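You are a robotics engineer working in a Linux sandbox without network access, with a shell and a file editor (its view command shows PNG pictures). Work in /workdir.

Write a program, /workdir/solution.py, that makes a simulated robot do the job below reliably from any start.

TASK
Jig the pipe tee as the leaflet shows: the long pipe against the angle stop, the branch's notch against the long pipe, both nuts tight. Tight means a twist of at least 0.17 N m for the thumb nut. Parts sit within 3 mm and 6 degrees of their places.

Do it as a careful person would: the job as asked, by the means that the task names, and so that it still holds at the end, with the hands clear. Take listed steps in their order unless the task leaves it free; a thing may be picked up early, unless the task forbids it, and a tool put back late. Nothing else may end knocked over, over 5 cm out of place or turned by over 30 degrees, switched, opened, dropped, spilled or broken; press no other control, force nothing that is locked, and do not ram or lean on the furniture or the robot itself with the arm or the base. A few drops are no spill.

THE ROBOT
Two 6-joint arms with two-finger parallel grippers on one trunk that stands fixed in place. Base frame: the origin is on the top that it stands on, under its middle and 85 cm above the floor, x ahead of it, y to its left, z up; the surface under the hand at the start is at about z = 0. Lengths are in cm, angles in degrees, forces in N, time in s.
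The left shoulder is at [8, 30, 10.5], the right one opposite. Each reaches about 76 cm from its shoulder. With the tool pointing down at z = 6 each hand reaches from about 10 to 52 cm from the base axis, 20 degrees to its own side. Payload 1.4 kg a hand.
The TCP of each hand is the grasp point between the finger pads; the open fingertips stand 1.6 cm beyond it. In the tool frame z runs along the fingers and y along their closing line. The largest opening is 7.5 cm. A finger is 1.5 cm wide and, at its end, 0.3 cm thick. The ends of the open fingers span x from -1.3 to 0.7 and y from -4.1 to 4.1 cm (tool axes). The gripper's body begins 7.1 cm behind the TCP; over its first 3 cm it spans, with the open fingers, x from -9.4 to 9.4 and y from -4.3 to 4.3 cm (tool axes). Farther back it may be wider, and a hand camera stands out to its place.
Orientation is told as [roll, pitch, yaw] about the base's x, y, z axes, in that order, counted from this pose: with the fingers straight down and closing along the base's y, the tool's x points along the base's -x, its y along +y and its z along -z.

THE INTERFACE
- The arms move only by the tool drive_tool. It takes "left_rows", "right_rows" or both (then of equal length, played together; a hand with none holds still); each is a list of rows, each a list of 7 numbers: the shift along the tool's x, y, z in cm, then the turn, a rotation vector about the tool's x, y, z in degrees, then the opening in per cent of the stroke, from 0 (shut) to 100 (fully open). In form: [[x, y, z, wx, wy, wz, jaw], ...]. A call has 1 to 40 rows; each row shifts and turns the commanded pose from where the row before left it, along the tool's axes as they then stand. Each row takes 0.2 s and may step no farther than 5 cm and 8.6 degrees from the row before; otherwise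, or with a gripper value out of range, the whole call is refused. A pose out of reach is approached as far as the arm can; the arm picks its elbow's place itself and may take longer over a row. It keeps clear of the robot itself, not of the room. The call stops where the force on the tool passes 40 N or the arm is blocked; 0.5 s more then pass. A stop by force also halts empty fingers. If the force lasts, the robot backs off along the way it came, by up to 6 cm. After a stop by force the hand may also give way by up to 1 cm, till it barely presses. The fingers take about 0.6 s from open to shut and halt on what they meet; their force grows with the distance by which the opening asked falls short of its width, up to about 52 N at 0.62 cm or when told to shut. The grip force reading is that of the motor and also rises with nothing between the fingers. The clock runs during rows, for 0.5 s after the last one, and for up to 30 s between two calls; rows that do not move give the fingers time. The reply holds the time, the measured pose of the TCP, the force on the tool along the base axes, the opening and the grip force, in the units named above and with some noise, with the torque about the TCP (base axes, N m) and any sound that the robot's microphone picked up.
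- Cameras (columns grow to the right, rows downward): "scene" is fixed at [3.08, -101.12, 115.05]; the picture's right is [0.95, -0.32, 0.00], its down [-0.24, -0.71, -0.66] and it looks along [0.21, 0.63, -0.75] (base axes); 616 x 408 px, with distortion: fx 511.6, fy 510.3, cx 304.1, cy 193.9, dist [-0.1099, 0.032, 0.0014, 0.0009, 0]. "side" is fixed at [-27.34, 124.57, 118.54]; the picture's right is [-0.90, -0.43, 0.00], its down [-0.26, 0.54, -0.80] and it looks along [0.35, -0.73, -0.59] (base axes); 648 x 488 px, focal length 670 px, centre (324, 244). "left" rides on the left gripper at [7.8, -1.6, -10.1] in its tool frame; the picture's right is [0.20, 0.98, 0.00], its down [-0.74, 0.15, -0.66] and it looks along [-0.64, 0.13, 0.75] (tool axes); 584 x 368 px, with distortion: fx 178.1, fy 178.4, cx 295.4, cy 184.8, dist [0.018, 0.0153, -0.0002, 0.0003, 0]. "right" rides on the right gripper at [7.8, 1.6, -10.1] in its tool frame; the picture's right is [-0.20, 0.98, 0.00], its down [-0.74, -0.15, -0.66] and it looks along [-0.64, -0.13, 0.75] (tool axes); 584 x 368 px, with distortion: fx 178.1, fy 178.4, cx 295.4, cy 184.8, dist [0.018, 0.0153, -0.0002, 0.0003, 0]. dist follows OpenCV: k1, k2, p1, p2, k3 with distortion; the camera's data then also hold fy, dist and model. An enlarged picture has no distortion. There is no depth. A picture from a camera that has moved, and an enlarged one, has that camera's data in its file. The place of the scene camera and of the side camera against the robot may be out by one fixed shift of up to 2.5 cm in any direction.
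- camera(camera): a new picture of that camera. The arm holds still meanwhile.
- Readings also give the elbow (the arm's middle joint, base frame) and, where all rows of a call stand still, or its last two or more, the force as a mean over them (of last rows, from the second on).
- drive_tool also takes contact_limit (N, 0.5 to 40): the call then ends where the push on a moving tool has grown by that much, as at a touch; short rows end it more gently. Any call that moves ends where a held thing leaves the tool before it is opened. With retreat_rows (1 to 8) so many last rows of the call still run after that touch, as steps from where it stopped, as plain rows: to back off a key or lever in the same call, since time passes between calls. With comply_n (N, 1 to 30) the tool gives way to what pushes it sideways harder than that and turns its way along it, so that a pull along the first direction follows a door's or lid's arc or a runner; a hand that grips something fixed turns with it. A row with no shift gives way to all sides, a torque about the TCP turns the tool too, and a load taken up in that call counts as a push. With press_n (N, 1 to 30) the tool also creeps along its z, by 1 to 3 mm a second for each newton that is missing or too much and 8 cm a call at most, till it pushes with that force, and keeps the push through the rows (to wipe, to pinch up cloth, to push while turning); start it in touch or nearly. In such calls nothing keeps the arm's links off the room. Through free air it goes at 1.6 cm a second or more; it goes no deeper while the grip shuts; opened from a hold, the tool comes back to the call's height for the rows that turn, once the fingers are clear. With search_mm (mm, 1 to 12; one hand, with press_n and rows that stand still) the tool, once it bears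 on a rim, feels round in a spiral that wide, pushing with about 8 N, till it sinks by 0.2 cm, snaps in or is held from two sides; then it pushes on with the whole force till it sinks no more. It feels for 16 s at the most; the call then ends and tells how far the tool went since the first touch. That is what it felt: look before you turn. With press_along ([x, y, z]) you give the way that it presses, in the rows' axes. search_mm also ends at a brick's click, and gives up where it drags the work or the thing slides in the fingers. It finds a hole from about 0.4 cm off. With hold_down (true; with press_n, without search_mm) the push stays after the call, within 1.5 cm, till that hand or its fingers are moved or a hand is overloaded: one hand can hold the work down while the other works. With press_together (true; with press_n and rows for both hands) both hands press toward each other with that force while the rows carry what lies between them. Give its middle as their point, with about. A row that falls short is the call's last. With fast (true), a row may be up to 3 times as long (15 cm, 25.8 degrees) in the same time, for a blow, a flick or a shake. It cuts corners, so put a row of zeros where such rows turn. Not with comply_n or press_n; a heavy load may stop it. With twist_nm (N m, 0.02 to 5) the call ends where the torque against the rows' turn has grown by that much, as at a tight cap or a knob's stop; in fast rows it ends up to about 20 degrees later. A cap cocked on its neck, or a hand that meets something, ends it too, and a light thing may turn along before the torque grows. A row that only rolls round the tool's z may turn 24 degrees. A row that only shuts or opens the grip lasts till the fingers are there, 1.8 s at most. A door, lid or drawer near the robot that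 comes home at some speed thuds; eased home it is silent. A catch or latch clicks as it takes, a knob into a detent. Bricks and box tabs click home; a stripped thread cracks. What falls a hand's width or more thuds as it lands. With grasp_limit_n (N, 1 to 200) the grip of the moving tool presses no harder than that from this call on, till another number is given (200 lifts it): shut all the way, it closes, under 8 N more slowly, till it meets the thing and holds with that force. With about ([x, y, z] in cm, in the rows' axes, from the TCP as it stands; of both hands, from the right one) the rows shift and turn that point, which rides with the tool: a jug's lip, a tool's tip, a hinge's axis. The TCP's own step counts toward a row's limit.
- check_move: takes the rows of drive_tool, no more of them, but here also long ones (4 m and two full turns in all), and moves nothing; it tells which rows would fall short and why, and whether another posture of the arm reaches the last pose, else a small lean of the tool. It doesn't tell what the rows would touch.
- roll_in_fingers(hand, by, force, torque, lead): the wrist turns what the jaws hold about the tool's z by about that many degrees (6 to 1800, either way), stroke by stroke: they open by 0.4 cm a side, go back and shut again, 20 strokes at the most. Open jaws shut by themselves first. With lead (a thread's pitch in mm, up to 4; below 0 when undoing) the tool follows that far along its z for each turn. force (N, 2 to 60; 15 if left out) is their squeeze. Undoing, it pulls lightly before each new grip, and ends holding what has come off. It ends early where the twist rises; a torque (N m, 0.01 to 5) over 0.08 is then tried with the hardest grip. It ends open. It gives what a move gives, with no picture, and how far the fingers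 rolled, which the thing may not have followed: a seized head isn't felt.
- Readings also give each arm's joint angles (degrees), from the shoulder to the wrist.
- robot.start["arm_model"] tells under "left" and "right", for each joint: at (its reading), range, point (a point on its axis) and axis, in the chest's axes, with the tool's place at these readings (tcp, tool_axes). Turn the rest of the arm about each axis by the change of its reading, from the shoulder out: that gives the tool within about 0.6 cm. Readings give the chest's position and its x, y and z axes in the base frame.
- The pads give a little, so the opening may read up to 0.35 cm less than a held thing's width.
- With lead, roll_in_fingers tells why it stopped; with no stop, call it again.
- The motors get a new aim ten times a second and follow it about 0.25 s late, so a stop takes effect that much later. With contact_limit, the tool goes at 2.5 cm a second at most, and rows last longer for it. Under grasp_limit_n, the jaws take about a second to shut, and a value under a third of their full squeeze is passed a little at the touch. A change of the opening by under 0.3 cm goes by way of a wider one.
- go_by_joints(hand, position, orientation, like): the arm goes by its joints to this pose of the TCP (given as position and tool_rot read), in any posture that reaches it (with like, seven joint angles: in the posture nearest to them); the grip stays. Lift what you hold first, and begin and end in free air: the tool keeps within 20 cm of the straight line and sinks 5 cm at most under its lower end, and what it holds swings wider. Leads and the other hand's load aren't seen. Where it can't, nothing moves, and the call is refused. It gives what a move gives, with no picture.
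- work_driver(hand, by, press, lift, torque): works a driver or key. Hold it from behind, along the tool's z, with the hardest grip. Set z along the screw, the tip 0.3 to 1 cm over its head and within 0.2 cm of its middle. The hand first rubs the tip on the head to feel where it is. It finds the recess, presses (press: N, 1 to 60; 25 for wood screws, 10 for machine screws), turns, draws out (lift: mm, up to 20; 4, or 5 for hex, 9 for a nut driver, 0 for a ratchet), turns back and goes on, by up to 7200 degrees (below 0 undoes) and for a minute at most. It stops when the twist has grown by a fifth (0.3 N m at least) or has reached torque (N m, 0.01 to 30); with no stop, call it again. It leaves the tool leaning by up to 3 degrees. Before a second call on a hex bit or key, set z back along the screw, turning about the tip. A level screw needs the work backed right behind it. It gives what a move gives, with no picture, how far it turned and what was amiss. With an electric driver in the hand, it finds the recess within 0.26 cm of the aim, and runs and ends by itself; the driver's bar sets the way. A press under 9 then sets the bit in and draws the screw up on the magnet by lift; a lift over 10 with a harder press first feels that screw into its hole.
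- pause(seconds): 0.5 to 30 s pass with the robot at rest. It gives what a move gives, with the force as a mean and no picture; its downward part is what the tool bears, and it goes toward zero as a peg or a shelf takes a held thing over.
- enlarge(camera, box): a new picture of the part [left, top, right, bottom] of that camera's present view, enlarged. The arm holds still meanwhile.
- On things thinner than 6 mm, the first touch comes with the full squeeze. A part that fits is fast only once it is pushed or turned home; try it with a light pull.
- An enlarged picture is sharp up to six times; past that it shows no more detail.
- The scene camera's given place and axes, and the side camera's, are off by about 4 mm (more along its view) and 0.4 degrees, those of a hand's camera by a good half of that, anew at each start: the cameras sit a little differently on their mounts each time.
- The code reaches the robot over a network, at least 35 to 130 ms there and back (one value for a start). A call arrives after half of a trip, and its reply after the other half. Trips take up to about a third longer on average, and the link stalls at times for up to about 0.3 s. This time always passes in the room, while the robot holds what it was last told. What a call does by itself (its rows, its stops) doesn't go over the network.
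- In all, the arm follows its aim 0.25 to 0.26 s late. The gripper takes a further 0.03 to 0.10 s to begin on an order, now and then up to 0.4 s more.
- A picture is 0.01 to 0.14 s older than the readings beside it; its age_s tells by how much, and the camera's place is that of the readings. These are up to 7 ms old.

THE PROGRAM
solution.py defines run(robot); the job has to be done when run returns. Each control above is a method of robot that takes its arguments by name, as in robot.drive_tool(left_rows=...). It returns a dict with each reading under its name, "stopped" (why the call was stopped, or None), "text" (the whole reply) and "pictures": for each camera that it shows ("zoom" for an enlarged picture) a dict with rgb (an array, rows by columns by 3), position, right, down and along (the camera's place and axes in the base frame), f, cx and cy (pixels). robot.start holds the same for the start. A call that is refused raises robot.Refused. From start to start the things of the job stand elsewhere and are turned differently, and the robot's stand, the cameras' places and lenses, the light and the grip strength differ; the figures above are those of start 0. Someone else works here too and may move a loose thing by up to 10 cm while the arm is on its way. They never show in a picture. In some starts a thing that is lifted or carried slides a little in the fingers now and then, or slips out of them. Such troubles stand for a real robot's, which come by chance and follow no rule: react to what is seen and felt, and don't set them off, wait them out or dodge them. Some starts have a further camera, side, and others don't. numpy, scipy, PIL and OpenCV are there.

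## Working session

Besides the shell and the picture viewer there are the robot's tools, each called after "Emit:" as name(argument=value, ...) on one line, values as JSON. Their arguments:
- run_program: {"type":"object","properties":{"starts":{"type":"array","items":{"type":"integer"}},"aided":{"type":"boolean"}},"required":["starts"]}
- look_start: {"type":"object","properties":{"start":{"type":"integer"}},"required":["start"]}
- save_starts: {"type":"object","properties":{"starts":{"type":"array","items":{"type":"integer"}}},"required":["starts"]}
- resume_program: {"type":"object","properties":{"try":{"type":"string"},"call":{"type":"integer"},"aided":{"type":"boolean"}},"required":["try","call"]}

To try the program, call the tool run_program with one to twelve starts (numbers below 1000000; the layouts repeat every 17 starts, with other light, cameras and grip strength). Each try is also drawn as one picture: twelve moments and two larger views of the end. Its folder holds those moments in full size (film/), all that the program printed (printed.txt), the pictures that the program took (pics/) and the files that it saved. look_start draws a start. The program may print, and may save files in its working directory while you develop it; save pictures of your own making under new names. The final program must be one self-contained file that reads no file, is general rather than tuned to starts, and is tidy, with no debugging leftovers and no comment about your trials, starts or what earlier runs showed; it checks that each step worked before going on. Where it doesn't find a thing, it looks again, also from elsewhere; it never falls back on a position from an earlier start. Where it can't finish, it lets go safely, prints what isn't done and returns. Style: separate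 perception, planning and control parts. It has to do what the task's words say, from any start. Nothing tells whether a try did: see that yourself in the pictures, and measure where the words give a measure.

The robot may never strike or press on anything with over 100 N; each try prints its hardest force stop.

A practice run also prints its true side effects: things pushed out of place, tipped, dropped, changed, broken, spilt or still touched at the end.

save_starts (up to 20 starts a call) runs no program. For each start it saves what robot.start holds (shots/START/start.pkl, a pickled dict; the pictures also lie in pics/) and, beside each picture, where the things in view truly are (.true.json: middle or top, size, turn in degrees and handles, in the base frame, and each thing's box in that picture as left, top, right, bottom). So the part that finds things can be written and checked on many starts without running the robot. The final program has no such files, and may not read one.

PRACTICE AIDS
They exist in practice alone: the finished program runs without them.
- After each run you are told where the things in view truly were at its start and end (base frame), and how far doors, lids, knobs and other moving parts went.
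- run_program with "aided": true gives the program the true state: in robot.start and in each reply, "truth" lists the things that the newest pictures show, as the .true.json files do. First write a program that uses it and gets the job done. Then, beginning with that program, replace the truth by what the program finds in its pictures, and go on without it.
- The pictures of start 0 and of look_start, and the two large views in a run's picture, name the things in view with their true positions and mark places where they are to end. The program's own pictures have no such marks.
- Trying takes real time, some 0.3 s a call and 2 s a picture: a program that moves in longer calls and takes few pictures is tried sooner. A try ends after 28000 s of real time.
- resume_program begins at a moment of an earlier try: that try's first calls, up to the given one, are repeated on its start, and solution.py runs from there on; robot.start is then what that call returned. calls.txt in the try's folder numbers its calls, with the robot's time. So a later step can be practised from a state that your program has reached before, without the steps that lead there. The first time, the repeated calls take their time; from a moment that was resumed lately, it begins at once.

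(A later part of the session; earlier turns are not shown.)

```bash
cd /workdir; cat src/j_skills.py src/k_job.py; cat dev/hooks.py; cat dev/lg; ls runs/011_start0
```

```text
class Handling:
    """Takes a part up and puts it down with one arm, by sight and by touch."""

    CONVINCING = 0.4

    def __init__(self, arm, scene, part):
        self.arm, self.scene, self.part, self.kind = arm, scene, part, part.kind

    def locate(self, on_plate=False):
        """Look at the part where it lies."""
        arm, part = self.arm, self.part
        view = arm.look(self.kind.region(part.pose, 5.0 if on_plate else 2.0))
        view = on_plate and arm.sight_plate(self.scene, view) or view
        merit, pose = follow_loose(view, self.scene, part)
        if merit < self.CONVINCING:
            raise Lost(part)
        part.pose = pose

    def check_grip(self, width):
        self.part.pose = self.arm.tool @ self.arm.hold
        if self.arm.reading("opening") < width - 0.6:
            self.arm.held = None
            raise Lost(self.part)

    def regard(self, with_plate):
        """Look how the part sits in the fingers, and where the plate is from there."""
        arm = self.arm
        region = self.kind.region(arm.tool @ arm.hold, 1.0)
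        if with_plate:
            region = np.r_[region, ring(7, PLATE_HEIGHT, *arm.tool[:2, 3], count=8)]
        view = arm.look(region)
        view = with_plate and arm.sight_plate(self.scene, view) or view
        merit, pose = follow_held(view, self.scene, self.part, arm.tool, arm.hold)
        if merit > self.CONVINCING - 0.1:
            arm.hold = inverse(arm.tool) @ pose
        self.part.pose = arm.tool @ arm.hold

    def standoff(self, grasp):
        """The shift that takes the fingertips from a grasp to just clear of the part."""
        tool = self.part.pose @ grasp
        way = approach_line(tool)
        reach = (apply(self.part.pose, self.kind.shape.corners) - apply(tool, GRIPPER.END * Z)) @ way
        return min(reach.max() + 0.8, 4.5) * way

    def take(self, stance):
        arm, part = self.arm, self.part
        part.pose, part.step = self.kind.nearest(part.pose, stance.pose), None
        standoff = self.standoff(stance.grasp)
        arm.visit(self.scene, raised(arm, moved(part.pose @ stance.grasp, standoff), 2.5))
        arm.open(stance.opening)
        for _ in range(2):
            self.locate()
            distance, angle = gap(part.pose @ stance.grasp, stance.pose @ stance.grasp)
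            if distance > 1.5 or angle > 12:
                raise Trouble(f"the {self.kind.name} lies otherwise than planned")
            arm.alight(moved(part.pose @ stance.grasp, standoff), unit(standoff), 0.1)
        if arm.feel(part.pose @ stance.grasp, 7) > 0.3:
            raise Trouble(f"the fingers met something on their way around the {self.kind.name}")
        note("at grasp", difference(part.pose @ stance.grasp, arm.tool) / [1, 1, 1, DEG, DEG, DEG])
        width = arm.shut()
        note("width", width, stance.width)
        if abs(width - stance.width) > 0.45:
            raise Trouble(f"the fingers did not close on the {self.kind.name} as they should")
        slid = apply(inverse(arm.tool) @ part.pose, stance.grasp[:3, 3])
        arm.held, arm.hold = part, shift(slid[0], 0, slid[2]) @ inverse(stance.grasp)
        arm.line(moved(arm.tool, stance.rise * Z), 0.5)
        self.check_grip(stance.width)
        self.regard(False)

    def hover(self, goal, height, width):
        """Bring the held part exactly over a pose."""
        arm, above = self.arm, moved(goal, height * Z)
        arm.visit(self.scene, raised(arm, above @ inverse(arm.hold), 1.8))
        for turn in range(4):
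            self.check_grip(width)
            self.regard(True)
            miss = difference(above, self.part.pose)
            note("hover", miss / [1, 1, 1, DEG, DEG, DEG])
            if turn and norm(miss[:2]) < 0.1 and norm(miss[3:]) < 1.0 * DEG:
                return
            if arm.solve(above @ inverse(arm.hold))[1] < 1:
                raise Trouble(f"the {self.kind.name} has slid too far in the fingers")
            arm.alight(above @ inverse(arm.hold))

    def lower(self, goal, beyond=0.35):
        """Lower the held part to a pose and a little beyond; gives its height over the pose when it bears."""
        arm = self.arm
        arm.feel(moved(arm.tool, ((goal - arm.tool @ arm.hold)[2, 3] - beyond) * Z), 7)
        return (arm.tool @ arm.hold - goal)[2, 3]

    def insert(self, goal):
        """Lower the held part into its holes, feeling round for them if it lands on their rims."""
        arm = self.arm
        height = self.lower(goal)
        note("lowered", height)
        if height > 0.3:
            reply = arm.still(2, press_n=12, search_mm=4, press_along=list(-arm.tool[2, :3]))
            note("search", [line for line in reply["text"].split("\n") if "since" in line])
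            height = (arm.tool @ arm.hold - goal)[2, 3]
            note("searched", height)
        if height > 0.3:
            raise Trouble(f"the {self.kind.name} does not go home")

    def release(self, opening):
        arm, part = self.arm, self.part
        part.pose = arm.tool @ arm.hold
        standoff = self.standoff(inverse(arm.hold))
        arm.open(opening)
        arm.still(2)
        arm.held = None
        arm.line(moved(arm.tool, standoff), 0.6)

    def put(self, stance, step):
        """Put the held part down on its way, or seat it for a step."""
        arm, part = self.arm, self.part
        if stance.use == "take":
            self.hover(stance.pose, 0.6, stance.width)
            if self.lower(stance.pose) > 0.4:
                raise Trouble(f"the {self.kind.name} met something on its way down")
        else:
            slide = self.scene.plate[:3, :3] @ step.slide
            self.hover(moved(stance.pose, -slide), step.entry + 0.5, stance.width)
            self.insert(moved(stance.pose, -slide))
            if slide.any():
                self.regard(True)
                left = (stance.pose - part.pose)[:3, 3] @ unit(slide)
                arm.feel(moved(arm.tool, (left + 0.3) * unit(slide)), 6)
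        self.release(stance.opening)
        self.locate(True)
        miss = difference(stance.pose, part.pose)
        note("put", miss / [1, 1, 1, DEG, DEG, DEG])
        if stance.use == "seat":
            if norm(miss[:2]) > 0.25 or abs(miss[2]) > 0.3 or norm(miss[3:]) > 4 * DEG:
                raise Trouble(f"{step.name} does not sit right")
            part.step = step


# ============================================================================
# The job
# ============================================================================

class Job:
    def __init__(self, robot):
        self.link = Link(robot)
        self.arms = [Arm(self.link, hand) for hand in HANDS]
        self.arms[0].partner, self.arms[1].partner = self.arms[::-1]
        self.scene = Scene(shift(200, 0, PLATE_HEIGHT))

    @property
    def workers(self):
        """The arms that have been calibrated."""
        return [arm for arm in self.arms if len(arm.calibration.sightings) >= 4]

    def look_out(self, arm, heading):
        """A wide view from high up; the heading counts in degrees towards the arm's own side."""
        arm.visit(self.scene, tucked(arm, np.sign(arm.kinematics.base[1]) * heading * DEG))
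        return arm.look()

    def find_fixture(self):
        """Look round until two views agree on the plate's place."""
        seen = []
        for arm, heading in itertools.product(self.arms, (-15, -45, 15, 45)):
            plate = find_plate(self.look_out(arm, heading), arm.tool)
            if plate is not None:
                for other in seen:
                    other = min(other @ HALF_TURNS, key=lambda pose: gap(pose, plate)[1])
                    distance, angle = gap(plate, other)
                    if distance < 3.5 and angle < 10:
                        self.scene = Scene(nudge(plate, difference(other, plate) / 2))
                        return
                seen.append(plate)
        raise Trouble("the fixture plate is not to be seen")

    def tour(self, arm, targets, count, seed, heights=(13, 20)):
        """Take postures from which the hand's camera sees the targets, and give a view from each."""
        for joints in plan_views(Space(self.scene, arm), targets, count, seed, heights):
            try:
                arm.visit(self.scene, joints)
            except Trouble as trouble:
                note("tour", trouble)
                continue
            yield arm.look(targets)

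    def calibrate(self, arm):
        """Learn an arm's errors from its pictures of the plate; gives these."""
        targets = apply(self.scene.plate, lattice(np.linspace(-11, 11, 4), np.linspace(-16, 16, 6), [0]))
        views = []
        for seed in range(3):
            for view in self.tour(arm, targets, 6 - len(views), seed, (15, 20)):
                views += filter(None, [arm.sight_plate(self.scene, view)])
        return views

    def survey(self, centre, count, reach=16.0, seed=0):
        """Views of the table around a point, by the arm that is nearest."""
        arm = min(self.workers, key=lambda arm: norm(arm.calibration.base - centre))
        steps = np.linspace(-reach, reach, 7)
        return list(self.tour(arm, centre * [1, 1, 0] + lattice(steps, steps, [2.5]), count, seed))

    def missing(self, kind):
        return sum(step.kind is kind for step in STEPS) - sum(part.kind is kind for part in self.scene.parts)

    def detect(self, views, low, high):
        """Add the missing parts that the views show within the bounds; gives the places of doubtful ones."""
        kinds = [kind for kind in KINDS if self.missing(kind)]
        hull = Hull(views, low, high, {kind.colour for kind in kinds}, self.scene.slabs())
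        doubtful = []
        for kind in kinds:
            parts, places = find_parts(views, hull, kind, self.missing(kind), self.scene)
            self.scene.parts += parts
            doubtful += places if self.missing(kind) else []
        note("parts", [(part.kind.name[:4], part.middle.round(1)) for part in self.scene.parts])
        return doubtful

    def search(self, places):
        """Look closely around these places, and then all over the work area, until no part is missing."""
        corners = np.concatenate([slab.corners for slab in self.scene.slabs()])
        low, high = corners.min(0), corners.max(0)
        patches = lattice([low[0] + 1, high[0] - 4], np.linspace(low[1], high[1], 5), [0])
        places = list(places) + sorted(patches, key=lambda patch: norm(patch - places[0]) if places else 0)
        for seed in range(14):
            if not places or not any(map(self.missing, KINDS)):
                break
            centre = places.pop(0)
            views = self.survey(centre, 4, 12.0, seed + 1)
            doubtful = self.detect(views, centre - 19, centre + 19) if views else []
            places[:0] = [place for place in doubtful[:1] if norm((place - centre)[:2]) > 8]

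    def take_stock(self):
        """Calibrate the arms that can work at the plate, and find the boards and the parts."""
        scene, views = self.scene, []
        for arm in self.arms[::-1] if self.arms[0].parked else self.arms:
            if norm(arm.kinematics.base - scene.plate[:3, 3]) < 62:
                close = self.calibrate(arm)
                scene.plate = orient_plate(close, scene.plate) if not views else scene.plate
                views += close + [self.look_out(arm, heading) for heading in (-50, 0, 50)]
        if not self.workers:
            raise Trouble("the fixture plate is not seen clearly enough")
        middle = scene.plate[:3, 3]
        scene.boards = find_boards(views, middle - (30, 60, 0), middle + (30, 60, 0))
        for board in sorted(scene.boards, key=lambda board: board[1, 3]):
            views += self.survey(board[:3, 3], 4)
        corners = np.concatenate([slab.corners for slab in scene.slabs()])
        low, high = corners.min(0) - 12, corners.max(0) + 12
        scene.boards = find_boards(views, low, high)
        self.search(self.detect(views, low, high))

    def advance(self, step):
        """Make one carry towards a step."""
        holder = next((arm for arm in self.arms if arm.held), None)
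        parts = [holder.held] if holder else [part for part in self.scene.parts if part.kind is step.kind and not part.step]
        if not parts:
            self.search([])
            raise Trouble(f"no {step.kind.name} is to be found")
        plans = [(*plan_carry(self.workers, self.scene, part, step), part) for part in parts]
        cost, stances, part = min(plans, key=lambda plan: plan[0])
        if not stances:
            raise Trouble(f"the hands cannot get the {step.kind.name} to its place")
        handling = Handling(stances[0].arm, self.scene, part)
        if not holder:
            handling.take(stances[0])
        handling.put(stances[1], step)

    def back_off(self):
        """Draw the working hand back from whatever it touches."""
        for arm in self.arms:
            if not arm.parked:
                if not arm.held and arm.jaw == 0:
                    arm.open(arm.reading("opening") + 1.0)
                arm.line(arm.forward(raised(arm, arm.tool, 3.5)), 0.6)

    def carry_out(self, step):
        for _ in range(10):
            note("step", step.name)
            try:
                self.advance(step)
            except Trouble as trouble:
                note("trouble", trouble)
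                self.back_off()
                if isinstance(trouble, Lost):
                    self.scene.parts.remove(trouble.part)
                    self.search([trouble.part.middle])
            if any(part.step is step for part in self.scene.parts):
                return
        raise Trouble(f"{step.name} could not be set")
"""development wrapper: logs calls, saves views"""
import os,sys,time,pickle,traceback,importlib.util,glob
import numpy as np, cv2
cv2.setNumThreads(1)
np.set_printoptions(precision=2,suppress=True,linewidth=170)
def load():
    import types
    src=''.join(open(f).read() for f in sorted(glob.glob('/workdir/src/[a-z]_*.py')))
    m=types.ModuleType('_all');m.__file__='_src.py';m.note=lambda *a:None;open('_src.py','w').write(src);sys.modules['_all']=m;exec(compile(src,'_src.py','exec'),m.__dict__);return m
def pack(v):
    return dict(rgb=cv2.imencode('.png',v.raw)[1],focal=v.focal,centre=v.centre,pose=v.pose,riders=[s.corners for s in v.riders],valid=np.packbits(v.valid>.5),size=v.size)
def install(S,robot):
    L=dict(notes=[],calls=[],f=open('log.txt','w'),t0=time.time(),n=0)
    def log(*a): print(f"[{L['n']} {L.get('t',0):.0f}s {time.time()-L['t0']:.0f}r]",*a,file=L['f'],flush=True)
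    L['log']=log
    L['y0']={0:-9,1:6,2:1,3:-9,4:-9,5:21,6:-4,7:11,8:-9,9:1,10:31,11:-9,12:-9,13:1,14:6,15:-9,16:41}[int(os.getcwd().split('start')[-1])%17] if 'start' in os.getcwd() else None
    call0=S.Link.call
    def call(self,control,**k):
        r=call0(self,control,**k);L['n']+=1;L['t']=self.readings['time_s']
        if 'time_s' in r: L['lastmove']=L['n']
        if r.get('stopped') and 'as much as was asked' not in r['stopped']: log('   stopped:',control,r['stopped'][:230])
        if r.get('truth'): L['truth']=r['truth']
        if control=='drive_tool' and not r.get('stopped') and ('out of reach' in r['text'] or 'sound' in r['text']): log('   text:',r['text'][:300].replace('\n',' | '))
        L['calls'].append((control,k,{a:b for a,b in r.items() if a!='pictures'}))
        return r
    S.Link.call=call
    init0=S.View.__init__
    def init(self,picture,*a,**k):
        init0(self,picture,*a,**k);self.call=L['n']
    S.View.__init__=init
    def note(what,*a):
        if what=='plate':
            arm,view,fit=a;plate=L['job'].scene.plate;t=arm.tool;d=S.difference(plate@S.inverse(fit.pose)@t,t)
            log('plate',arm.hand,'sup %.2f n %d'%(fit.support,fit.count),d[:3],d[3:]/S.DEG)
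            L['notes'].append(('plate',meta(view),fit.pose,fit.support))
        elif what=='part':
            label,kind,view,pose,fit=a;d=S.difference(fit.pose,pose)
            log(label,kind,'sup %.2f n %d'%(fit.support,fit.count),fit.pose[:3,3],'d',d[:3],d[3:]/S.DEG)
            tr=[t for t in L.get('truth',[]) if t['name'].endswith(kind.name)];y0=L.get('y0')
            if tr and y0 is not None:
                m=S.apply(S.shift(32.5,y0,3)@S.inverse(L['job'].scene.plate)@fit.pose,kind.middle);t=min(tr,key=lambda t:S.norm(m-t['centre']))
                L['f'].write('        err %s true %s yaw %s tilt %s\n'%(m-t['centre'],np.array(t['centre'])-[32.5,y0,3],t['yaw'],t['tilt']))
            L['notes'].append(('part',meta(view),fit.pose,fit.support,kind.name,label,pose))
        elif what=='fixed': L['notes'].append(('fixed',meta(a[1])))
        else: log(what,*a)
    def meta(v): return dict(call=v.call,pose=v.pose,riders=[s.corners for s in v.riders])
    L['meta']=meta
    S.note=note
    return L

def save_state(S,job,L,tag):
    class P(pickle.Pickler):
        def persistent_id(s,o):
            if isinstance(o,(S.Kind,S.Step)): return o.name
    d=dict(start={k:v for k,v in L['start'].items() if k!='truth'},scene=job.scene,arms=[{k:v for k,v in a.__dict__.items() if k not in('link','partner','view')} for a in job.arms],
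           extra={k:v for k,v in job.__dict__.items() if k not in('link','arms','scene')})
    P(open(f"state_{job.link.readings['time_s']:.2f}.pkl",'wb')).dump(d);L['log']('STATE',tag,'resume at',L.get('lastmove'))
def load_state(S,robot,path=None):
    class U(pickle.Unpickler):
        def persistent_load(s,n): return [o for o in S.KINDS+S.STEPS if o.name==n][0]
    f=path or sorted(glob.glob(f"/workdir/runs/*_start{os.getcwd().split('start')[-1]}/state_{robot.start['time_s']:.2f}.pkl"))[-1]
    d=U(open(f,'rb')).load()
    class R: start=d['start']
    job=S.Job(R);job.link.robot=robot;job.link.readings.update(robot.start);job.scene=d['scene'];job.__dict__.update(d['extra'])
    for a,x in zip(job.arms,d['arms']): a.__dict__.update(x)
    return job,d['start']
#!/bin/bash
# lg RUN [pattern to drop]
f=/workdir/runs/$1/log.txt
if grep -q "STATE stock" $f; then grep -A100000 "STATE stock" $f; else cat $f; fi | grep -v "${2:-alight\|guess}" | sed 's/np.float64//g; s/  */ /g; s/\[ /[/g; s/ [0-9]*r\]/]/' | cut -c1-${W:-170}
_src.py
calls.txt
close.pkl
film
film.png
log.txt
out.pkl
pics
printed.txt
solution.py
```

Emit:
resume_program(try="010_start0", call=75, aided=true)

```text
start 0: the program ran to its end; ended at 557 s after 193 calls; force stops 0; side effects: tee pin0 is still touched; picture: runs/012_start0/film.png
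truly, at the start (base frame, cm): vee block middle [41.0, 26.0, 3.0], turned -90.0 degrees; vee block middle [41.5, 33.7, 2.1], turned -176.0 degrees; vee block middle [29.0, 26.0, 3.0], turned -90.0 degrees; angle stop middle [22.6, 26.0, 4.4], turned -90.0 degrees; locking pin middle [38.7, 9.2, 2.8], turned -23.0 degrees; locking pin middle [19.1, 8.2, 2.8], turned -180.0 degrees; long pipe middle [33.4, -38.0, 3.3], turned -98.0 degrees; notched branch pipe middle [37.9, -48.2, 3.3], turned -98.0 degrees; bridge clamp middle [19.9, -47.8, 2.6], turned -66.0 degrees; thumb nut middle [26.1, 18.5, 2.9], turned -171.0 degrees; thumb nut middle [21.3, 18.8, 2.9], turned -147.0 degrees; tooling board middle [32.5, 21.5, 1.1], turned -90.0 degrees; pipe board middle [32.7, -43.0, 1.2], turned -98.0 degrees; hollow metal block middle [59.2, -20.9, 5.6], turned -90.0 degrees; fixture plate middle [32.5, -9.0, 5.3], turned -90.0 degrees; steel base plate middle [59.4, -20.8, 0.4], turned -90.0 degrees
truly, at the end (base frame, cm): vee block middle [41.0, 26.0, 3.0], turned -90.0 degrees; vee block middle [41.5, 33.7, 2.1], turned -176.0 degrees; vee block middle [29.0, 26.0, 3.0], turned -90.0 degrees; angle stop middle [37.4, 3.0, 5.3], turned 0.0 degrees; locking pin middle [34.6, 3.7, 8.8], turned 56.0 degrees; locking pin middle [39.9, 3.5, 4.4], turned 11.0 degrees; long pipe middle [33.4, -38.0, 3.3], turned -98.0 degrees; notched branch pipe middle [37.9, -48.2, 3.3], turned -98.0 degrees; bridge clamp middle [19.9, -47.8, 2.6], turned -66.0 degrees; thumb nut middle [26.1, 18.5, 2.9], turned -171.0 degrees; thumb nut middle [21.3, 18.8, 2.9], turned -147.0 degrees; fixture plate middle [32.5, -9.0, 5.3], turned -90.0 degrees; tooling board middle [32.5, 21.5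, 1.1], turned -90.0 degrees; knurled fixture pin middle [55.0, -5.0, 0.9], turned -90.0 degrees; flat fixture stop middle [55.0, -7.2, 0.6], turned -90.0 degrees; knurled fixture pin middle [55.0, -10.0, 0.9], turned -19.0 degrees
truly, parts that move: emergency stop knob slides from 0 (shut) to 7 (open) mm: 0 at the start, 0 to 0 on the way, 0 at the end; axis carriage slides from 0 (shut) to 1300 (open) mm: 0 at the start, 0 to 0 on the way, 0 at the end
Traceback (most recent call last):
  File "solution.py", line 16, in run
    job.carry_out(step);save_state(S,job,L,step.name)
    ~~~~~~~~~~~~~^^^^^^
  File "_src.py", line 2047, in carry_out
    raise Trouble(f"{step.name} could not be set")
_all.Trouble: the second locking pin could not be set

real 747.0956690311432 cpu 20.183028097
```

View /workdir/start0/pics/000_scene.png

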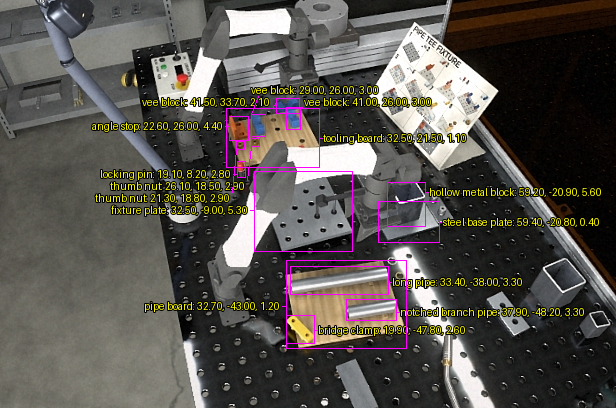

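```bash
cd /workdir; dev/lg 012_start0 | head -150
```

```text
[0 0s] step the angle stop
[0 0s] route angle stop 0.060455573550708824 [('left', (0.0)), ('left', (0.0))]
[3 152s] 0.73 angle stop sup 0.76 n 327 [23.22 25.81 2.21] d [0.02 0.06 0.1 ] [0.35 -0.21 -0.22]
 err [0.01 -0.05 0.11] true [-9.9 35. 1.4] yaw -90.0 tilt 0
[6 155s] 0.72 angle stop sup 0.77 n 317 [23.26 25.79 2.17] d [0.05 0. -0.03] [0.21 0.05 0.2 ]
 err [0.06 -0.06 0.07] true [-9.9 35. 1.4] yaw -90.0 tilt 0
[8 160s] feel 0.03 [0. -1.4 0.6] False
[8 160s] at grasp [-0.02 0.02 -0.03 -0.06 0.34 -0.02]
[10 162s] width 0.78 0.8
[12 164s] 0.81 angle stop sup 0.84 n 209 [23.15 25.88 5.07] d [-0.03 0.03 -0.01] [-0.33 -0.22 -0.02]
 err [0.04 0.03 0.17] true [-10. 35. 4.2] yaw -90.0 tilt 0
[14 168s] plate left sup 0.85 n 128 [0.05 0.15 -0.12] [-0.45 0.55 -0.01]
[14 168s] 0.72 angle stop sup 0.81 n 208 [37.93 3.5 5.03] d [0.01 0.01 -0.1 ] [-0.18 0.26 0. ]
 err [-0.05 -0.02 0.13] true [5. 12.1 4.2] yaw 0.0 tilt 1
[14 168s] hover [0.07 0.03 -1.53 0.24 -0.59 0.33]
[16 170s] plate left sup 0.84 n 111 [0.11 0.11 0.01] [-0.31 0.25 0.12]
[16 170s] 0.73 angle stop sup 0.82 n 209 [38.09 3.65 3.67] d [0.02 0.01 -0.06] [-0.1 -0.08 0.1 ]
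 err [-0.01 -0.08 0.07] true [5.1 12.3 2.9] yaw 0.0 tilt 0
[16 170s] hover [-0.09 -0.12 -0.17 0.01 0.17 -0.11]
[18 171s] plate left sup 0.84 n 122 [0. 0. -0.06] [-0.32 0.38 -0.07]
[18 171s] 0.71 angle stop sup 0.79 n 210 [38.01 3.49 3.56] d [0.01 -0. -0.02] [-0.03 -0.04 -0.04]
 err [-0.1 -0.04 0.06] true [5.1 12.1 2.8] yaw 0.0 tilt 0
[18 171s] hover [-0.01 0.05 -0.06 0.16 0.27 -0.1 ]
[19 173s] feel 0.38 [-1.5 1.8 -3.6] True
[20 174s] feel 0.36 [-1. 1.5 -2.2] True
[20 174s] lowered -0.0008118910065579854
[24 178s] plate left sup 0.86 n 193 [0.06 0.09 0.08] [-0.53 0.12 0. ]
[24 178s] 0.71 angle stop sup 0.79 n 314 [38.03 3.46 3.09] d [-0.04 -0.07 0.09] [-0.16 0.33 -0.32]
 err [-0.06 -0.07 0.09] true [5.1 12.1 2.3] yaw 0.0 tilt 0
[24 178s] put [-0.03 0.08 -0.09 0.16 -0.33 0.15]
[24 178s] STATE the angle stop resume at 23
[24 178s] step the first locking pin
[24 178s] route locking pin 0.2551261847171838 [('left', (0.0)), ('left', (0.2))]
[24 178s] route locking pin 0.25512618471718435 [('left', (0.0)), ('left', (0.2))]
[27 185s] 0.74 locking pin sup 0.74 n 214 [19.54 8.07 0.16] d [-0.03 0.12 0.11] [-0.41 0.15 -0. ]
 err [0.01 0.09 0.16] true [-13.4 17.2 -0.2] yaw -180.0 tilt 0
[30 188s] 0.76 locking pin sup 0.76 n 218 [19.67 8.1 0.17] d [0.12 0.01 0.02] [-0.47 0.09 0. ]
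 err [0.14 0.12 0.17] true [-13.4 17.2 -0.2] yaw -180.0 tilt 0
[31 191s] feel -0.11 [0.3 -0.4 0.1] False
[31 191s] at grasp [-0.01 -0.11 0.1 -0.01 -0.26 -0.23]
[33 193s] width 1.79 1.92
[35 195s] 0.74 locking pin sup 0.74 n 130 [19.67 7.87 3.01] d [-0.03 -0.05 -0.01] [-0.45 0.22 -0. ]
 err [0.04 0.1 0.21] true [-13.3 17. 2.6] yaw -180.0 tilt 0
[35 195s] path -0.09798798752282867 [19.73 7.98 7.89] [40.47 3.51 11.38]
[37 203s] plate left sup 0.88 n 112 [-0.06 0.07 -0.22] [-0.68 0.47 -0.1 ]
[37 203s] 0.67 locking pin sup 0.68 n 131 [40.19 3.74 6.21] d [-0.02 0.02 -0.09] [-0.21 0.05 0. ]
 err [-0. -0.03 0.01] true [7.2 12.7 6. ] yaw 15.0 tilt 0
[37 203s] hover [0.31 -0.18 -1.51 -0.23 -0.14 0.5 ]
[41 208s] plate left sup 0.87 n 104 [0.11 0.16 -0. ] [-0.75 0.38 0.26]
[41 208s] 0.68 locking pin sup 0.70 n 132 [40.58 3.65 4.93] d [0.01 -0.01 0.03] [-0.07 0.03 0. ]
 err [-0.01 -0.01 -0.07] true [7.6 12.6 4.8] yaw 16.0 tilt 0
[41 208s] hover [-0.08 -0.09 -0.23 0.05 -0.09 -0.25]
[46 215s] plate left sup 0.86 n 105 [0.08 0.13 -0.04] [-0.62 0.38 0.1 ]
[46 215s] 0.71 locking pin sup 0.73 n 119 [40.52 3.62 4.62] d [0.01 0. -0.03] [-0.34 0.04 0. ]
 err [0.02 -0.04 -0.08] true [7.5 12.6 4.5] yaw 16.0 tilt 0
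[46 215s] hover [-0.02 -0.05 0.08 0.28 -0.1 0.06]
[47 218s] feel 0.27 [1.3 -0.2 4.9] False
[47 218s] lowered -0.0764788424600431
[51 222s] plate left sup 0.86 n 162 [-0.05 -0.01 -0.05] [-0.38 -0.02 -0.01]
[51 222s] 0.78 locking pin sup 0.79 n 114 [40.49 3.66 1.56] d [-0.03 0.06 0.04] [0.27 0.12 -0. ]
 err [-0. 0.08 -0.04] true [7.5 12.5 1.4] yaw 16.0 tilt 0
[51 222s] put [0.01 -0.09 0.04 -0.27 -0.12 0.15]
[51 222s] STATE the first locking pin resume at 50
[51 222s] step the second locking pin
[51 222s] route locking pin 0.44813674087546157 [('left', (0.0)), ('left', (0.4))]
[54 226s] 0.77 locking pin sup 0.79 n 230 [39.17 9.34 -0.06] d [0.06 0.19 -0.05] [0.17 -0.17 0. ]
 err [0.04 0.08 -0.06] true [6.2 18.2 -0.2] yaw -23.0 tilt 0
[57 230s] 0.77 locking pin sup 0.80 n 234 [39.19 9.34 -0.07] d [0.03 0.01 -0. ] [0.25 -0.1 0. ]
 err [0.06 0.08 -0.07] true [6.2 18.2 -0.2] yaw -23.0 tilt 0
[58 232s] feel 0.07 [0. 0.4 -0.2] False
[58 232s] at grasp [0.12 -0.05 -0.07 0.08 0.26 0.08]
[60 234s] width 1.79 1.92
[62 236s] 0.69 locking pin sup 0.74 n 170 [39.15 9.41 2.58] d [0.01 0.01 -0.09] [-0.12 -0.15 -0. ]
 err [0.01 0.15 -0.02] true [6.2 18.2 2.4] yaw -23.0 tilt 0
[64 242s] plate left sup 0.89 n 315 [0.04 0.12 0.03] [-0.17 -0.08 0.21]
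[64 242s] 0.64 locking pin sup 0.68 n 169 [35.67 3.7 6.66] d [-0.01 0.03 0.02] [-0.18 0.08 -0. ]
 err [-0.03 -0.11 -0.04] true [2.7 12.8 6.5] yaw -157.0 tilt 1
[64 242s] hover [-0.17 -0.19 -1.96 -0.09 0.06 -0.78]
[66 244s] plate left sup 0.90 n 262 [0.01 -0.02 -0. ] [0.08 -0.09 0.06]
[66 244s] 0.67 locking pin sup 0.71 n 170 [35.54 3.44 4.68] d [0.01 0.01 -0. ] [0.26 -0.07 -0. ]
 err [0.04 -0.08 -0.12] true [2.5 12.5 4.6] yaw -158.0 tilt 1
[66 244s] hover [-0.04 0.06 0.02 -0.25 -0.08 0.23]
[67 246s] feel 1.68 [-0.9 1.9 -1.2] True
[68 247s] feel 1.70 [-1.4 0.5 -0.7] True
[68 247s] lowered 1.35425821845331
[69 265s] search ['the left tool went since the first touch: [-0.14, 0.19, -0.38]']
[69 265s] searched 0.8915987831926493
[69 265s] trouble the locking pin does not go home
[70 266s] step the second locking pin
[70 266s] route locking pin 0.5575810781890737 [('left', (0.0)), ('left', (0.6))]
[72 268s] plate left sup 0.89 n 309 [-0.07 -0. 0.01] [-0.26 -0.06 -0.02]
[72 268s] 0.66 locking pin sup 0.70 n 168 [35.38 3.21 6.59] d [0.06 -0.1 0.01] [-1.48 -0.78 0.02]
 err [-0.04 -0.09 -0.02] true [2.4 12.4 6.4] yaw -158.0 tilt 1
[72 268s] hover [0.12 0.3 -1.89 2.22 0.39 0.55]
[76 273s] plate left sup 0.89 n 248 [-0.07 -0.01 -0.09] [0.07 -0.03 -0.06]
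[76 273s] 0.67 locking pin sup 0.72 n 169 [35.41 3.56 4.57] d [0. -0. -0.04] [0.22 -0.09 -0. ]
 err [0.02 -0.07 -0.03] true [2.4 12.6 4.4] yaw -157.0 tilt 1
[76 273s] hover [0.09 -0.05 0.13 -0.44 -0.18 -0.27]
[79 277s] plate left sup 0.89 n 254 [-0.02 -0.07 0.04] [-0.13 -0.1 -0.09]
[79 277s] 0.68 locking pin sup 0.72 n 172 [35.51 3.48 4.65] d [-0.01 -0.01 -0.01] [-0.02 0.08 0. ]
 err [0. -0.03 -0.05] true [2.5 12.5 4.5] yaw -157.0 tilt 1
[79 277s] hover [-0.01 0.02 0.05 -0.12 0.04 -0.1 ]
[80 279s] feel 1.75 [-0.8 1.7 -1.3] True
[81 281s] feel 1.71 [-1.7 0.6 -1. ] True
[81 281s] lowered 1.358580278771482
[82 298s] search ['the left tool went since the first touch: [-0.14, 0.26, -0.48]']
[82 298s] searched 0.7950623331448312
[82 298s] trouble the locking pin does not go home
[83 300s] step the second locking pin
[83 300s] route locking pin 0.7256569645621701 [('left', (0.0)), ('left', (0.7))]
[85 301s] plate left sup 0.86 n 305 [0.04 0.1 -0.03] [-0.1 0.05 0.21]
[85 301s] 0.52 locking pin sup 0.56 n 170 [35.24 3.4 6.58] d [-0.02 0.04 -0.05] [0.9 0.41 -0.01]
 err [-0.01 -0.01 -0.12] true [2.3 12.4 6.5] yaw -157.0 tilt 1
[85 301s] hover [0.26 0.1 -1.88 -0.3 -0.92 -0.2 ]
[88 306s] plate left sup 0.87 n 262 [-0.11 -0.1 -0.05] [0.05 0.09 -0.1 ]
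[88 306s] 0.54 locking pin sup 0.58 n 170 [35.39 3.43 4.6 ] d [0. -0.01 0.02] [-0.3 -0.17 0. ]
 err [-0.01 -0.06 -0.1 ] true [2.4 12.5 4.5] yaw -157.0 tilt 1
[88 306s] hover [0.11 0.07 0.1 0.2 -0.11 0.05]
[91 309s] plate left sup 0.87 n 270 [-0.01 -0.05 0. ] [-0.12 -0.06 -0.09]
[91 309s] 0.54 locking pin sup 0.58 n 172 [35.54 3.37 4.9 ] d [-0.02 -0.03 0.01] [-0.57 0.11 -0. ]
 err [0.03 0.01 -0. ] true [2.5 12.4 4.7] yaw -157.0 tilt 1
[91 309s] hover [-0.04 0.13 -0.2 0.85 0.11 0. ]
[93 312s] plate left sup 0.88 n 257 [0.06 0.08 0.02] [-0.13 0. 0.14]
[93 312s] 0.53 locking pin sup 0.57 n 172 [35.65 3.48 4.6 ] d [0.03 -0.03 -0.04] [-0.04 -0.19 0. ]
 err [0.03 -0.11 -0.1 ] true [2.6 12.6 4.5] yaw -157.0 tilt 1
[93 312s] hover [-0.15 0.02 0.1 0.27 0.5 0.03]
[96 318s] feel 1.78 [-0.7 1.4 -1.4] True
[97 319s] feel 1.74 [-1. 1.3 -0.7] True
[97 319s] lowered 1.3891230645347228
[98 336s] search ['the left tool went since the first touch: [0.06, 0.02, -0.2]']
[98 336s] searched 1.1733892764187386
[98 336s] trouble the locking pin does not go home
[99 338s] step the second locking pin
[99 338s] route locking pin 0.652275295327019 [('left', (0.0)), ('left', (0.7))]
[101 339s] plate left sup 0.87 n 306 [0.04 0.06 0.05] [-0.03 -0.22 0.11]
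[101 339s] 0.62 locking pin sup 0.66 n 170 [35.63 3.58 6.58] d [-0. -0.03 0.04] [-0.9 -0.29 -0. ]
 err [0.01 -0.09 -0.02] true [2.6 12.7 6.4] yaw -157.0 tilt 0
[101 339s] hover [-0.13 -0.08 -1.88 0.7 0.45 -0.41]
[104 343s] plate left sup 0.87 n 246 [-0.03 -0.02 -0.05] [-0.04 -0.08 0.05]
[104 343s] 0.68 locking pin sup 0.72 n 172 [35.46 3.55 4.55] d [0.01 -0.01 -0.03] [0.12 -0.03 -0. ]
 err [-0.04 -0.07 -0.05] true [2.5 12.6 4.4] yaw -157.0 tilt 1
[104 343s] hover [0.04 -0.05 0.15 -0.46 0.04 -0.11]
[105 345s] feel 1.90 [-0.8 0.5 -0.9] True
[106 346s] feel 1.90 [-1.1 0.8 -0.9] True
[106 346s] lowered 1.552642347228409
[107 364s] search ['the left tool went since the first touch: [-0.18, 0.08, -0.43]']
[107 364s] searched 0.9927607548610948
[107 364s] trouble the locking pin does not go home
[108 366s] step the second locking pin
[108 366s] route locking pin 0.8940367427444592 [('left', (0.0)), ('left', (0.9))]
```

```bash
cd /workdir; dev/lg 012_start0 "alight\|guess\|plate\|err\|hover\|locking pin sup" | sed -n 55,140p; ls runs/012_start0 runs/012_start0/pics | head -60; sed -n 140,150p runs/012_start0/calls.txt | cut -c1-300
```

```text
[98 336s] trouble the locking pin does not go home
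[99 338s] step the second locking pin
[99 338s] route locking pin 0.652275295327019 [('left', (0.0)), ('left', (0.7))]
[105 345s] feel 1.90 [-0.8 0.5 -0.9] True
[106 346s] feel 1.90 [-1.1 0.8 -0.9] True
[106 346s] lowered 1.552642347228409
[107 364s] search ['the left tool went since the first touch: [-0.18, 0.08, -0.43]']
[107 364s] searched 0.9927607548610948
[107 364s] trouble the locking pin does not go home
[108 366s] step the second locking pin
[108 366s] route locking pin 0.8940367427444592 [('left', (0.0)), ('left', (0.9))]
[114 373s] feel 1.84 [-1.1 1.3 -0.9] True
[115 374s] feel 1.82 [-1.8 2.3 -1.2] True
[115 374s] lowered 1.4728429456830623
[116 391s] search ['the left tool went since the first touch: [-0.17, 0.28, -0.47]']
[116 391s] searched 0.9061679057255636
[116 391s] trouble the locking pin does not go home
[117 393s] step the second locking pin
[117 393s] route locking pin 1.0769416138926065 [('left', (0.0)), ('left', (1.1))]
[123 401s] feel 1.64 [-2.3 0.8 -1. ] True
[124 402s] feel 1.60 [-2.2 1.6 -0.8] True
[124 402s] lowered 1.2462788982456645
[125 419s] search ['the left tool went since the first touch: [-0.12, 0.3, -0.4]']
[125 419s] searched 0.7749634881690379
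[125 419s] trouble the locking pin does not go home
[126 421s] step the second locking pin
[126 421s] route locking pin 1.548027019261841 [('left', (0.0)), ('left', (1.5))]
[128 423s] trouble the locking pin has slid too far in the fingers
[129 425s] step the second locking pin
[129 425s] route locking pin 4.29038855483923 [('left', (0.0)), ('left', (0.8)), ('left', (0.0)), ('left', (0.4))]
[151 467s] feel 0.09 [0.6 -0.5 -0.4] False
[155 470s] trouble a locking pin is not where it was
[164 484s] parts [('angl', array([38. , 3.1, 5.4])), ('vee ', array([41.7, 33.6, 2. ])), ('vee ', array([41.3, 26. , 2.9])), ('vee ', array([29.3, 25.8, 2.8])), ('lock', 
[164 484s] step the second locking pin
[164 484s] route locking pin 0.44813674087546157 [('left', (0.0)), ('left', (0.4))]
[171 495s] feel 0.09 [0.4 0.7 0.2] False
[171 495s] at grasp [-0.09 -0.04 -0.09 0.14 0.13 -0.04]
[173 497s] width 1.78 1.92
[181 509s] feel 1.91 [-2.4 2.1 -0.1] True
[182 510s] feel 1.91 [-2.2 2.1 -0.1] True
[182 510s] lowered 1.5591810211148658
[183 527s] search ['the left tool went since the first touch: [-0.13, 0.06, -0.33]']
[183 527s] searched 1.1967041017661166
[183 527s] trouble the locking pin does not go home
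[184 529s] step the second locking pin
[184 529s] route locking pin 0.5972839765543045 [('left', (0.0)), ('left', (0.6))]
[190 536s] feel 2.00 [-1. 0.8 -1.5] True
[191 538s] feel 2.02 [-1.7 1. -0.2] True
[191 538s] lowered 1.665869744299547
[192 555s] search ['the left tool went since the first touch: [-0.07, 0.02, -0.26]']
[192 555s] searched 1.2104414390720117
[192 555s] trouble the locking pin does not go home
[193 556s] Traceback (most recent call last):
 File "solution.py", line 16, in run
 job.carry_out(step);save_state(S,job,L,step.name)
 ~~~~~~~~~~~~~^^^^^^
 File "_src.py", line 2047, in carry_out
 raise Trouble(f"{step.name} could not be set")
_all.Trouble: the second locking pin could not be set

runs/012_start0:
_src.py
calls.txt
film
film.png
log.txt
out.pkl
pics
printed.txt
solution.py
state_178.10.pkl
state_222.50.pkl

runs/012_start0/pics:
101_zoom.json
101_zoom.png
105_zoom.json
105_zoom.png
112_zoom.json
112_zoom.png
114_zoom.json
114_zoom.png
116_zoom.json
116_zoom.png
118_zoom.json
118_zoom.png
125_zoom.json
125_zoom.png
129_zoom.json
129_zoom.png
132_zoom.json
132_zoom.png
138_zoom.json
138_zoom.png
140_zoom.json
140_zoom.png
145_zoom.json
145_zoom.png
150_zoom.json
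150_zoom.png
156_zoom.json
156_zoom.png
159_zoom.json
159_zoom.png
163_zoom.json
163_zoom.png
168_zoom.json
168_zoom.png
170_zoom.json
170_zoom.png
173_zoom.json
173_zoom.png
180_zoom.json
180_zoom.png
184_zoom.json
184_zoom.png
187_zoom.json
187_zoom.png
195_zoom.json
195_zoom.png
140 243.8 s drive_tool
141 244.0 s enlarge
142 246.2 s drive_tool
143 247.4 s drive_tool
144 264.7 s drive_tool
145 266.5 s drive_tool
146 267.9 s drive_tool
147 268.0 s enlarge
148 270.1 s drive_tool
149 271.7 s drive_tool
150 273.4 s drive_tool
```

```bash
cd /workdir; cat dev/show.py; cat dev/lib.py
```

```text
"""show.py RUN call call ... : pictures with the fits drawn"""
from lib import *
def show(d,calls,sc=1.0,cols=3,raw=False):
    d=d if '/' in d else '/workdir/runs/'+d
    o=pickle.load(open(d+'/out.pkl','rb'));ims=[];K={k.name:k for k in KINDS}
    for c in calls:
        ns=[n for n in o['notes'] if n[1]['call']==c]
        if not ns: p=pic_of(d,c,o['calls']);im=cv2.resize(p['rgb'][...,::-1],None,fx=sc,fy=sc)
        else:
            v=view_of(d,ns[-1][1],o['calls']);items=[]
            if not raw:
              for n in ns:
                T=v.pose@inverse(n[1]['pose'])
                items.append((PLATE,T@n[2],(255,0,255)) if n[0]=='plate' else (K[n[4]].shape,T@n[2]))
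            im=draw(v,items,sc)
        cv2.putText(im,str(c),(5,20),0,.7,(0,255,255),2);ims.append(cv2.resize(im,(int(584*sc),int(368*sc))))
    mont(ims,cols)
if __name__=='__main__':
    a=[x for x in sys.argv[2:] if x[0]!='-'];show(sys.argv[1],list(map(int,a)),1.0 if len(a)>4 else 1.4,3 if len(a)>4 else 2,'-r' in sys.argv)
import sys,glob,pickle,json,time
sys.path[:0]=['/workdir/dev']
_src=''.join(open(f).read() for f in sorted(glob.glob('/workdir/src/[a-z]_*.py')))
open('/workdir/dev/_all.py','w').write(_src+'\ndef note(*a): pass\n')
from _all import *
np.set_printoptions(precision=2,suppress=True,linewidth=170)
def draw(view,items,sc=1.5,solids=(),img=None):
    im=cv2.resize((view.rgb[...,::-1]*255).astype(np.uint8),None,fx=sc,fy=sc,interpolation=cv2.INTER_CUBIC) if img is None else img
    for it in items:
        shape,pose=it[:2];col=it[2] if len(it)>2 else (0,255,0)
        eye=apply(inverse(pose),view.eye);p=shape.samples(eye)[0];k=view.in_sight(apply(pose,p))
        for s in shape.solids: k[k]=~s.blocks(eye,p[k])
        for u in view.project(apply(pose,p[k]))[0]: cv2.circle(im,tuple(np.round(((u+.5)*sc-.5)*16).astype(int)),14,col,-1,cv2.LINE_AA,4)
    for s in solids:
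        u,d=view.project(s.corners)
        if d.min()>.5: cv2.polylines(im,[cv2.convexHull(np.round(((u+.5)*sc-.5)*16).astype(np.int32))],True,(255,0,255),1,cv2.LINE_AA,4)
    return im
def mont(ims,cols,out='/workdir/dev/a.png'):
    H=max(i.shape[0] for i in ims);W=max(i.shape[1] for i in ims);t=[]
    for i in ims: c=np.zeros((H,W,3),np.uint8);c[:i.shape[0],:i.shape[1]]=i;t.append(c)
    while len(t)%cols:t.append(t[0]*0)
    cv2.imwrite(out,np.vstack([np.hstack(t[i:i+cols]) for i in range(0,len(t),cols)]))
def loadpic(path):
    d=json.load(open(path[:-4]+'.json'));d['rgb']=cv2.imread(path)[...,::-1].copy();return d
import os
def run_dir(s): return sorted(glob.glob(f'/workdir/runs/*_start{s}'))[-1]
def pic_of(d,call,calls):
    """picture taken by the call-th call (1-based)"""
    n=sum(1 for c in calls[:call] if c[0] in('camera','enlarge'))
    fs=sorted(f for f in glob.glob(d+'/pics/*.png') if not os.path.basename(f).startswith('000'))
    return loadpic(fs[n-1])
def view_of(d,meta,calls): return View(pic_of(d,meta['call'],calls),meta['pose'],[Solid(c).at(meta['pose']) for c in meta['riders']])
```

```bash
cd /workdir; python dev/show.py 012_start0 24 46 51 66 79 104 -r
```

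```text
(no output)
```

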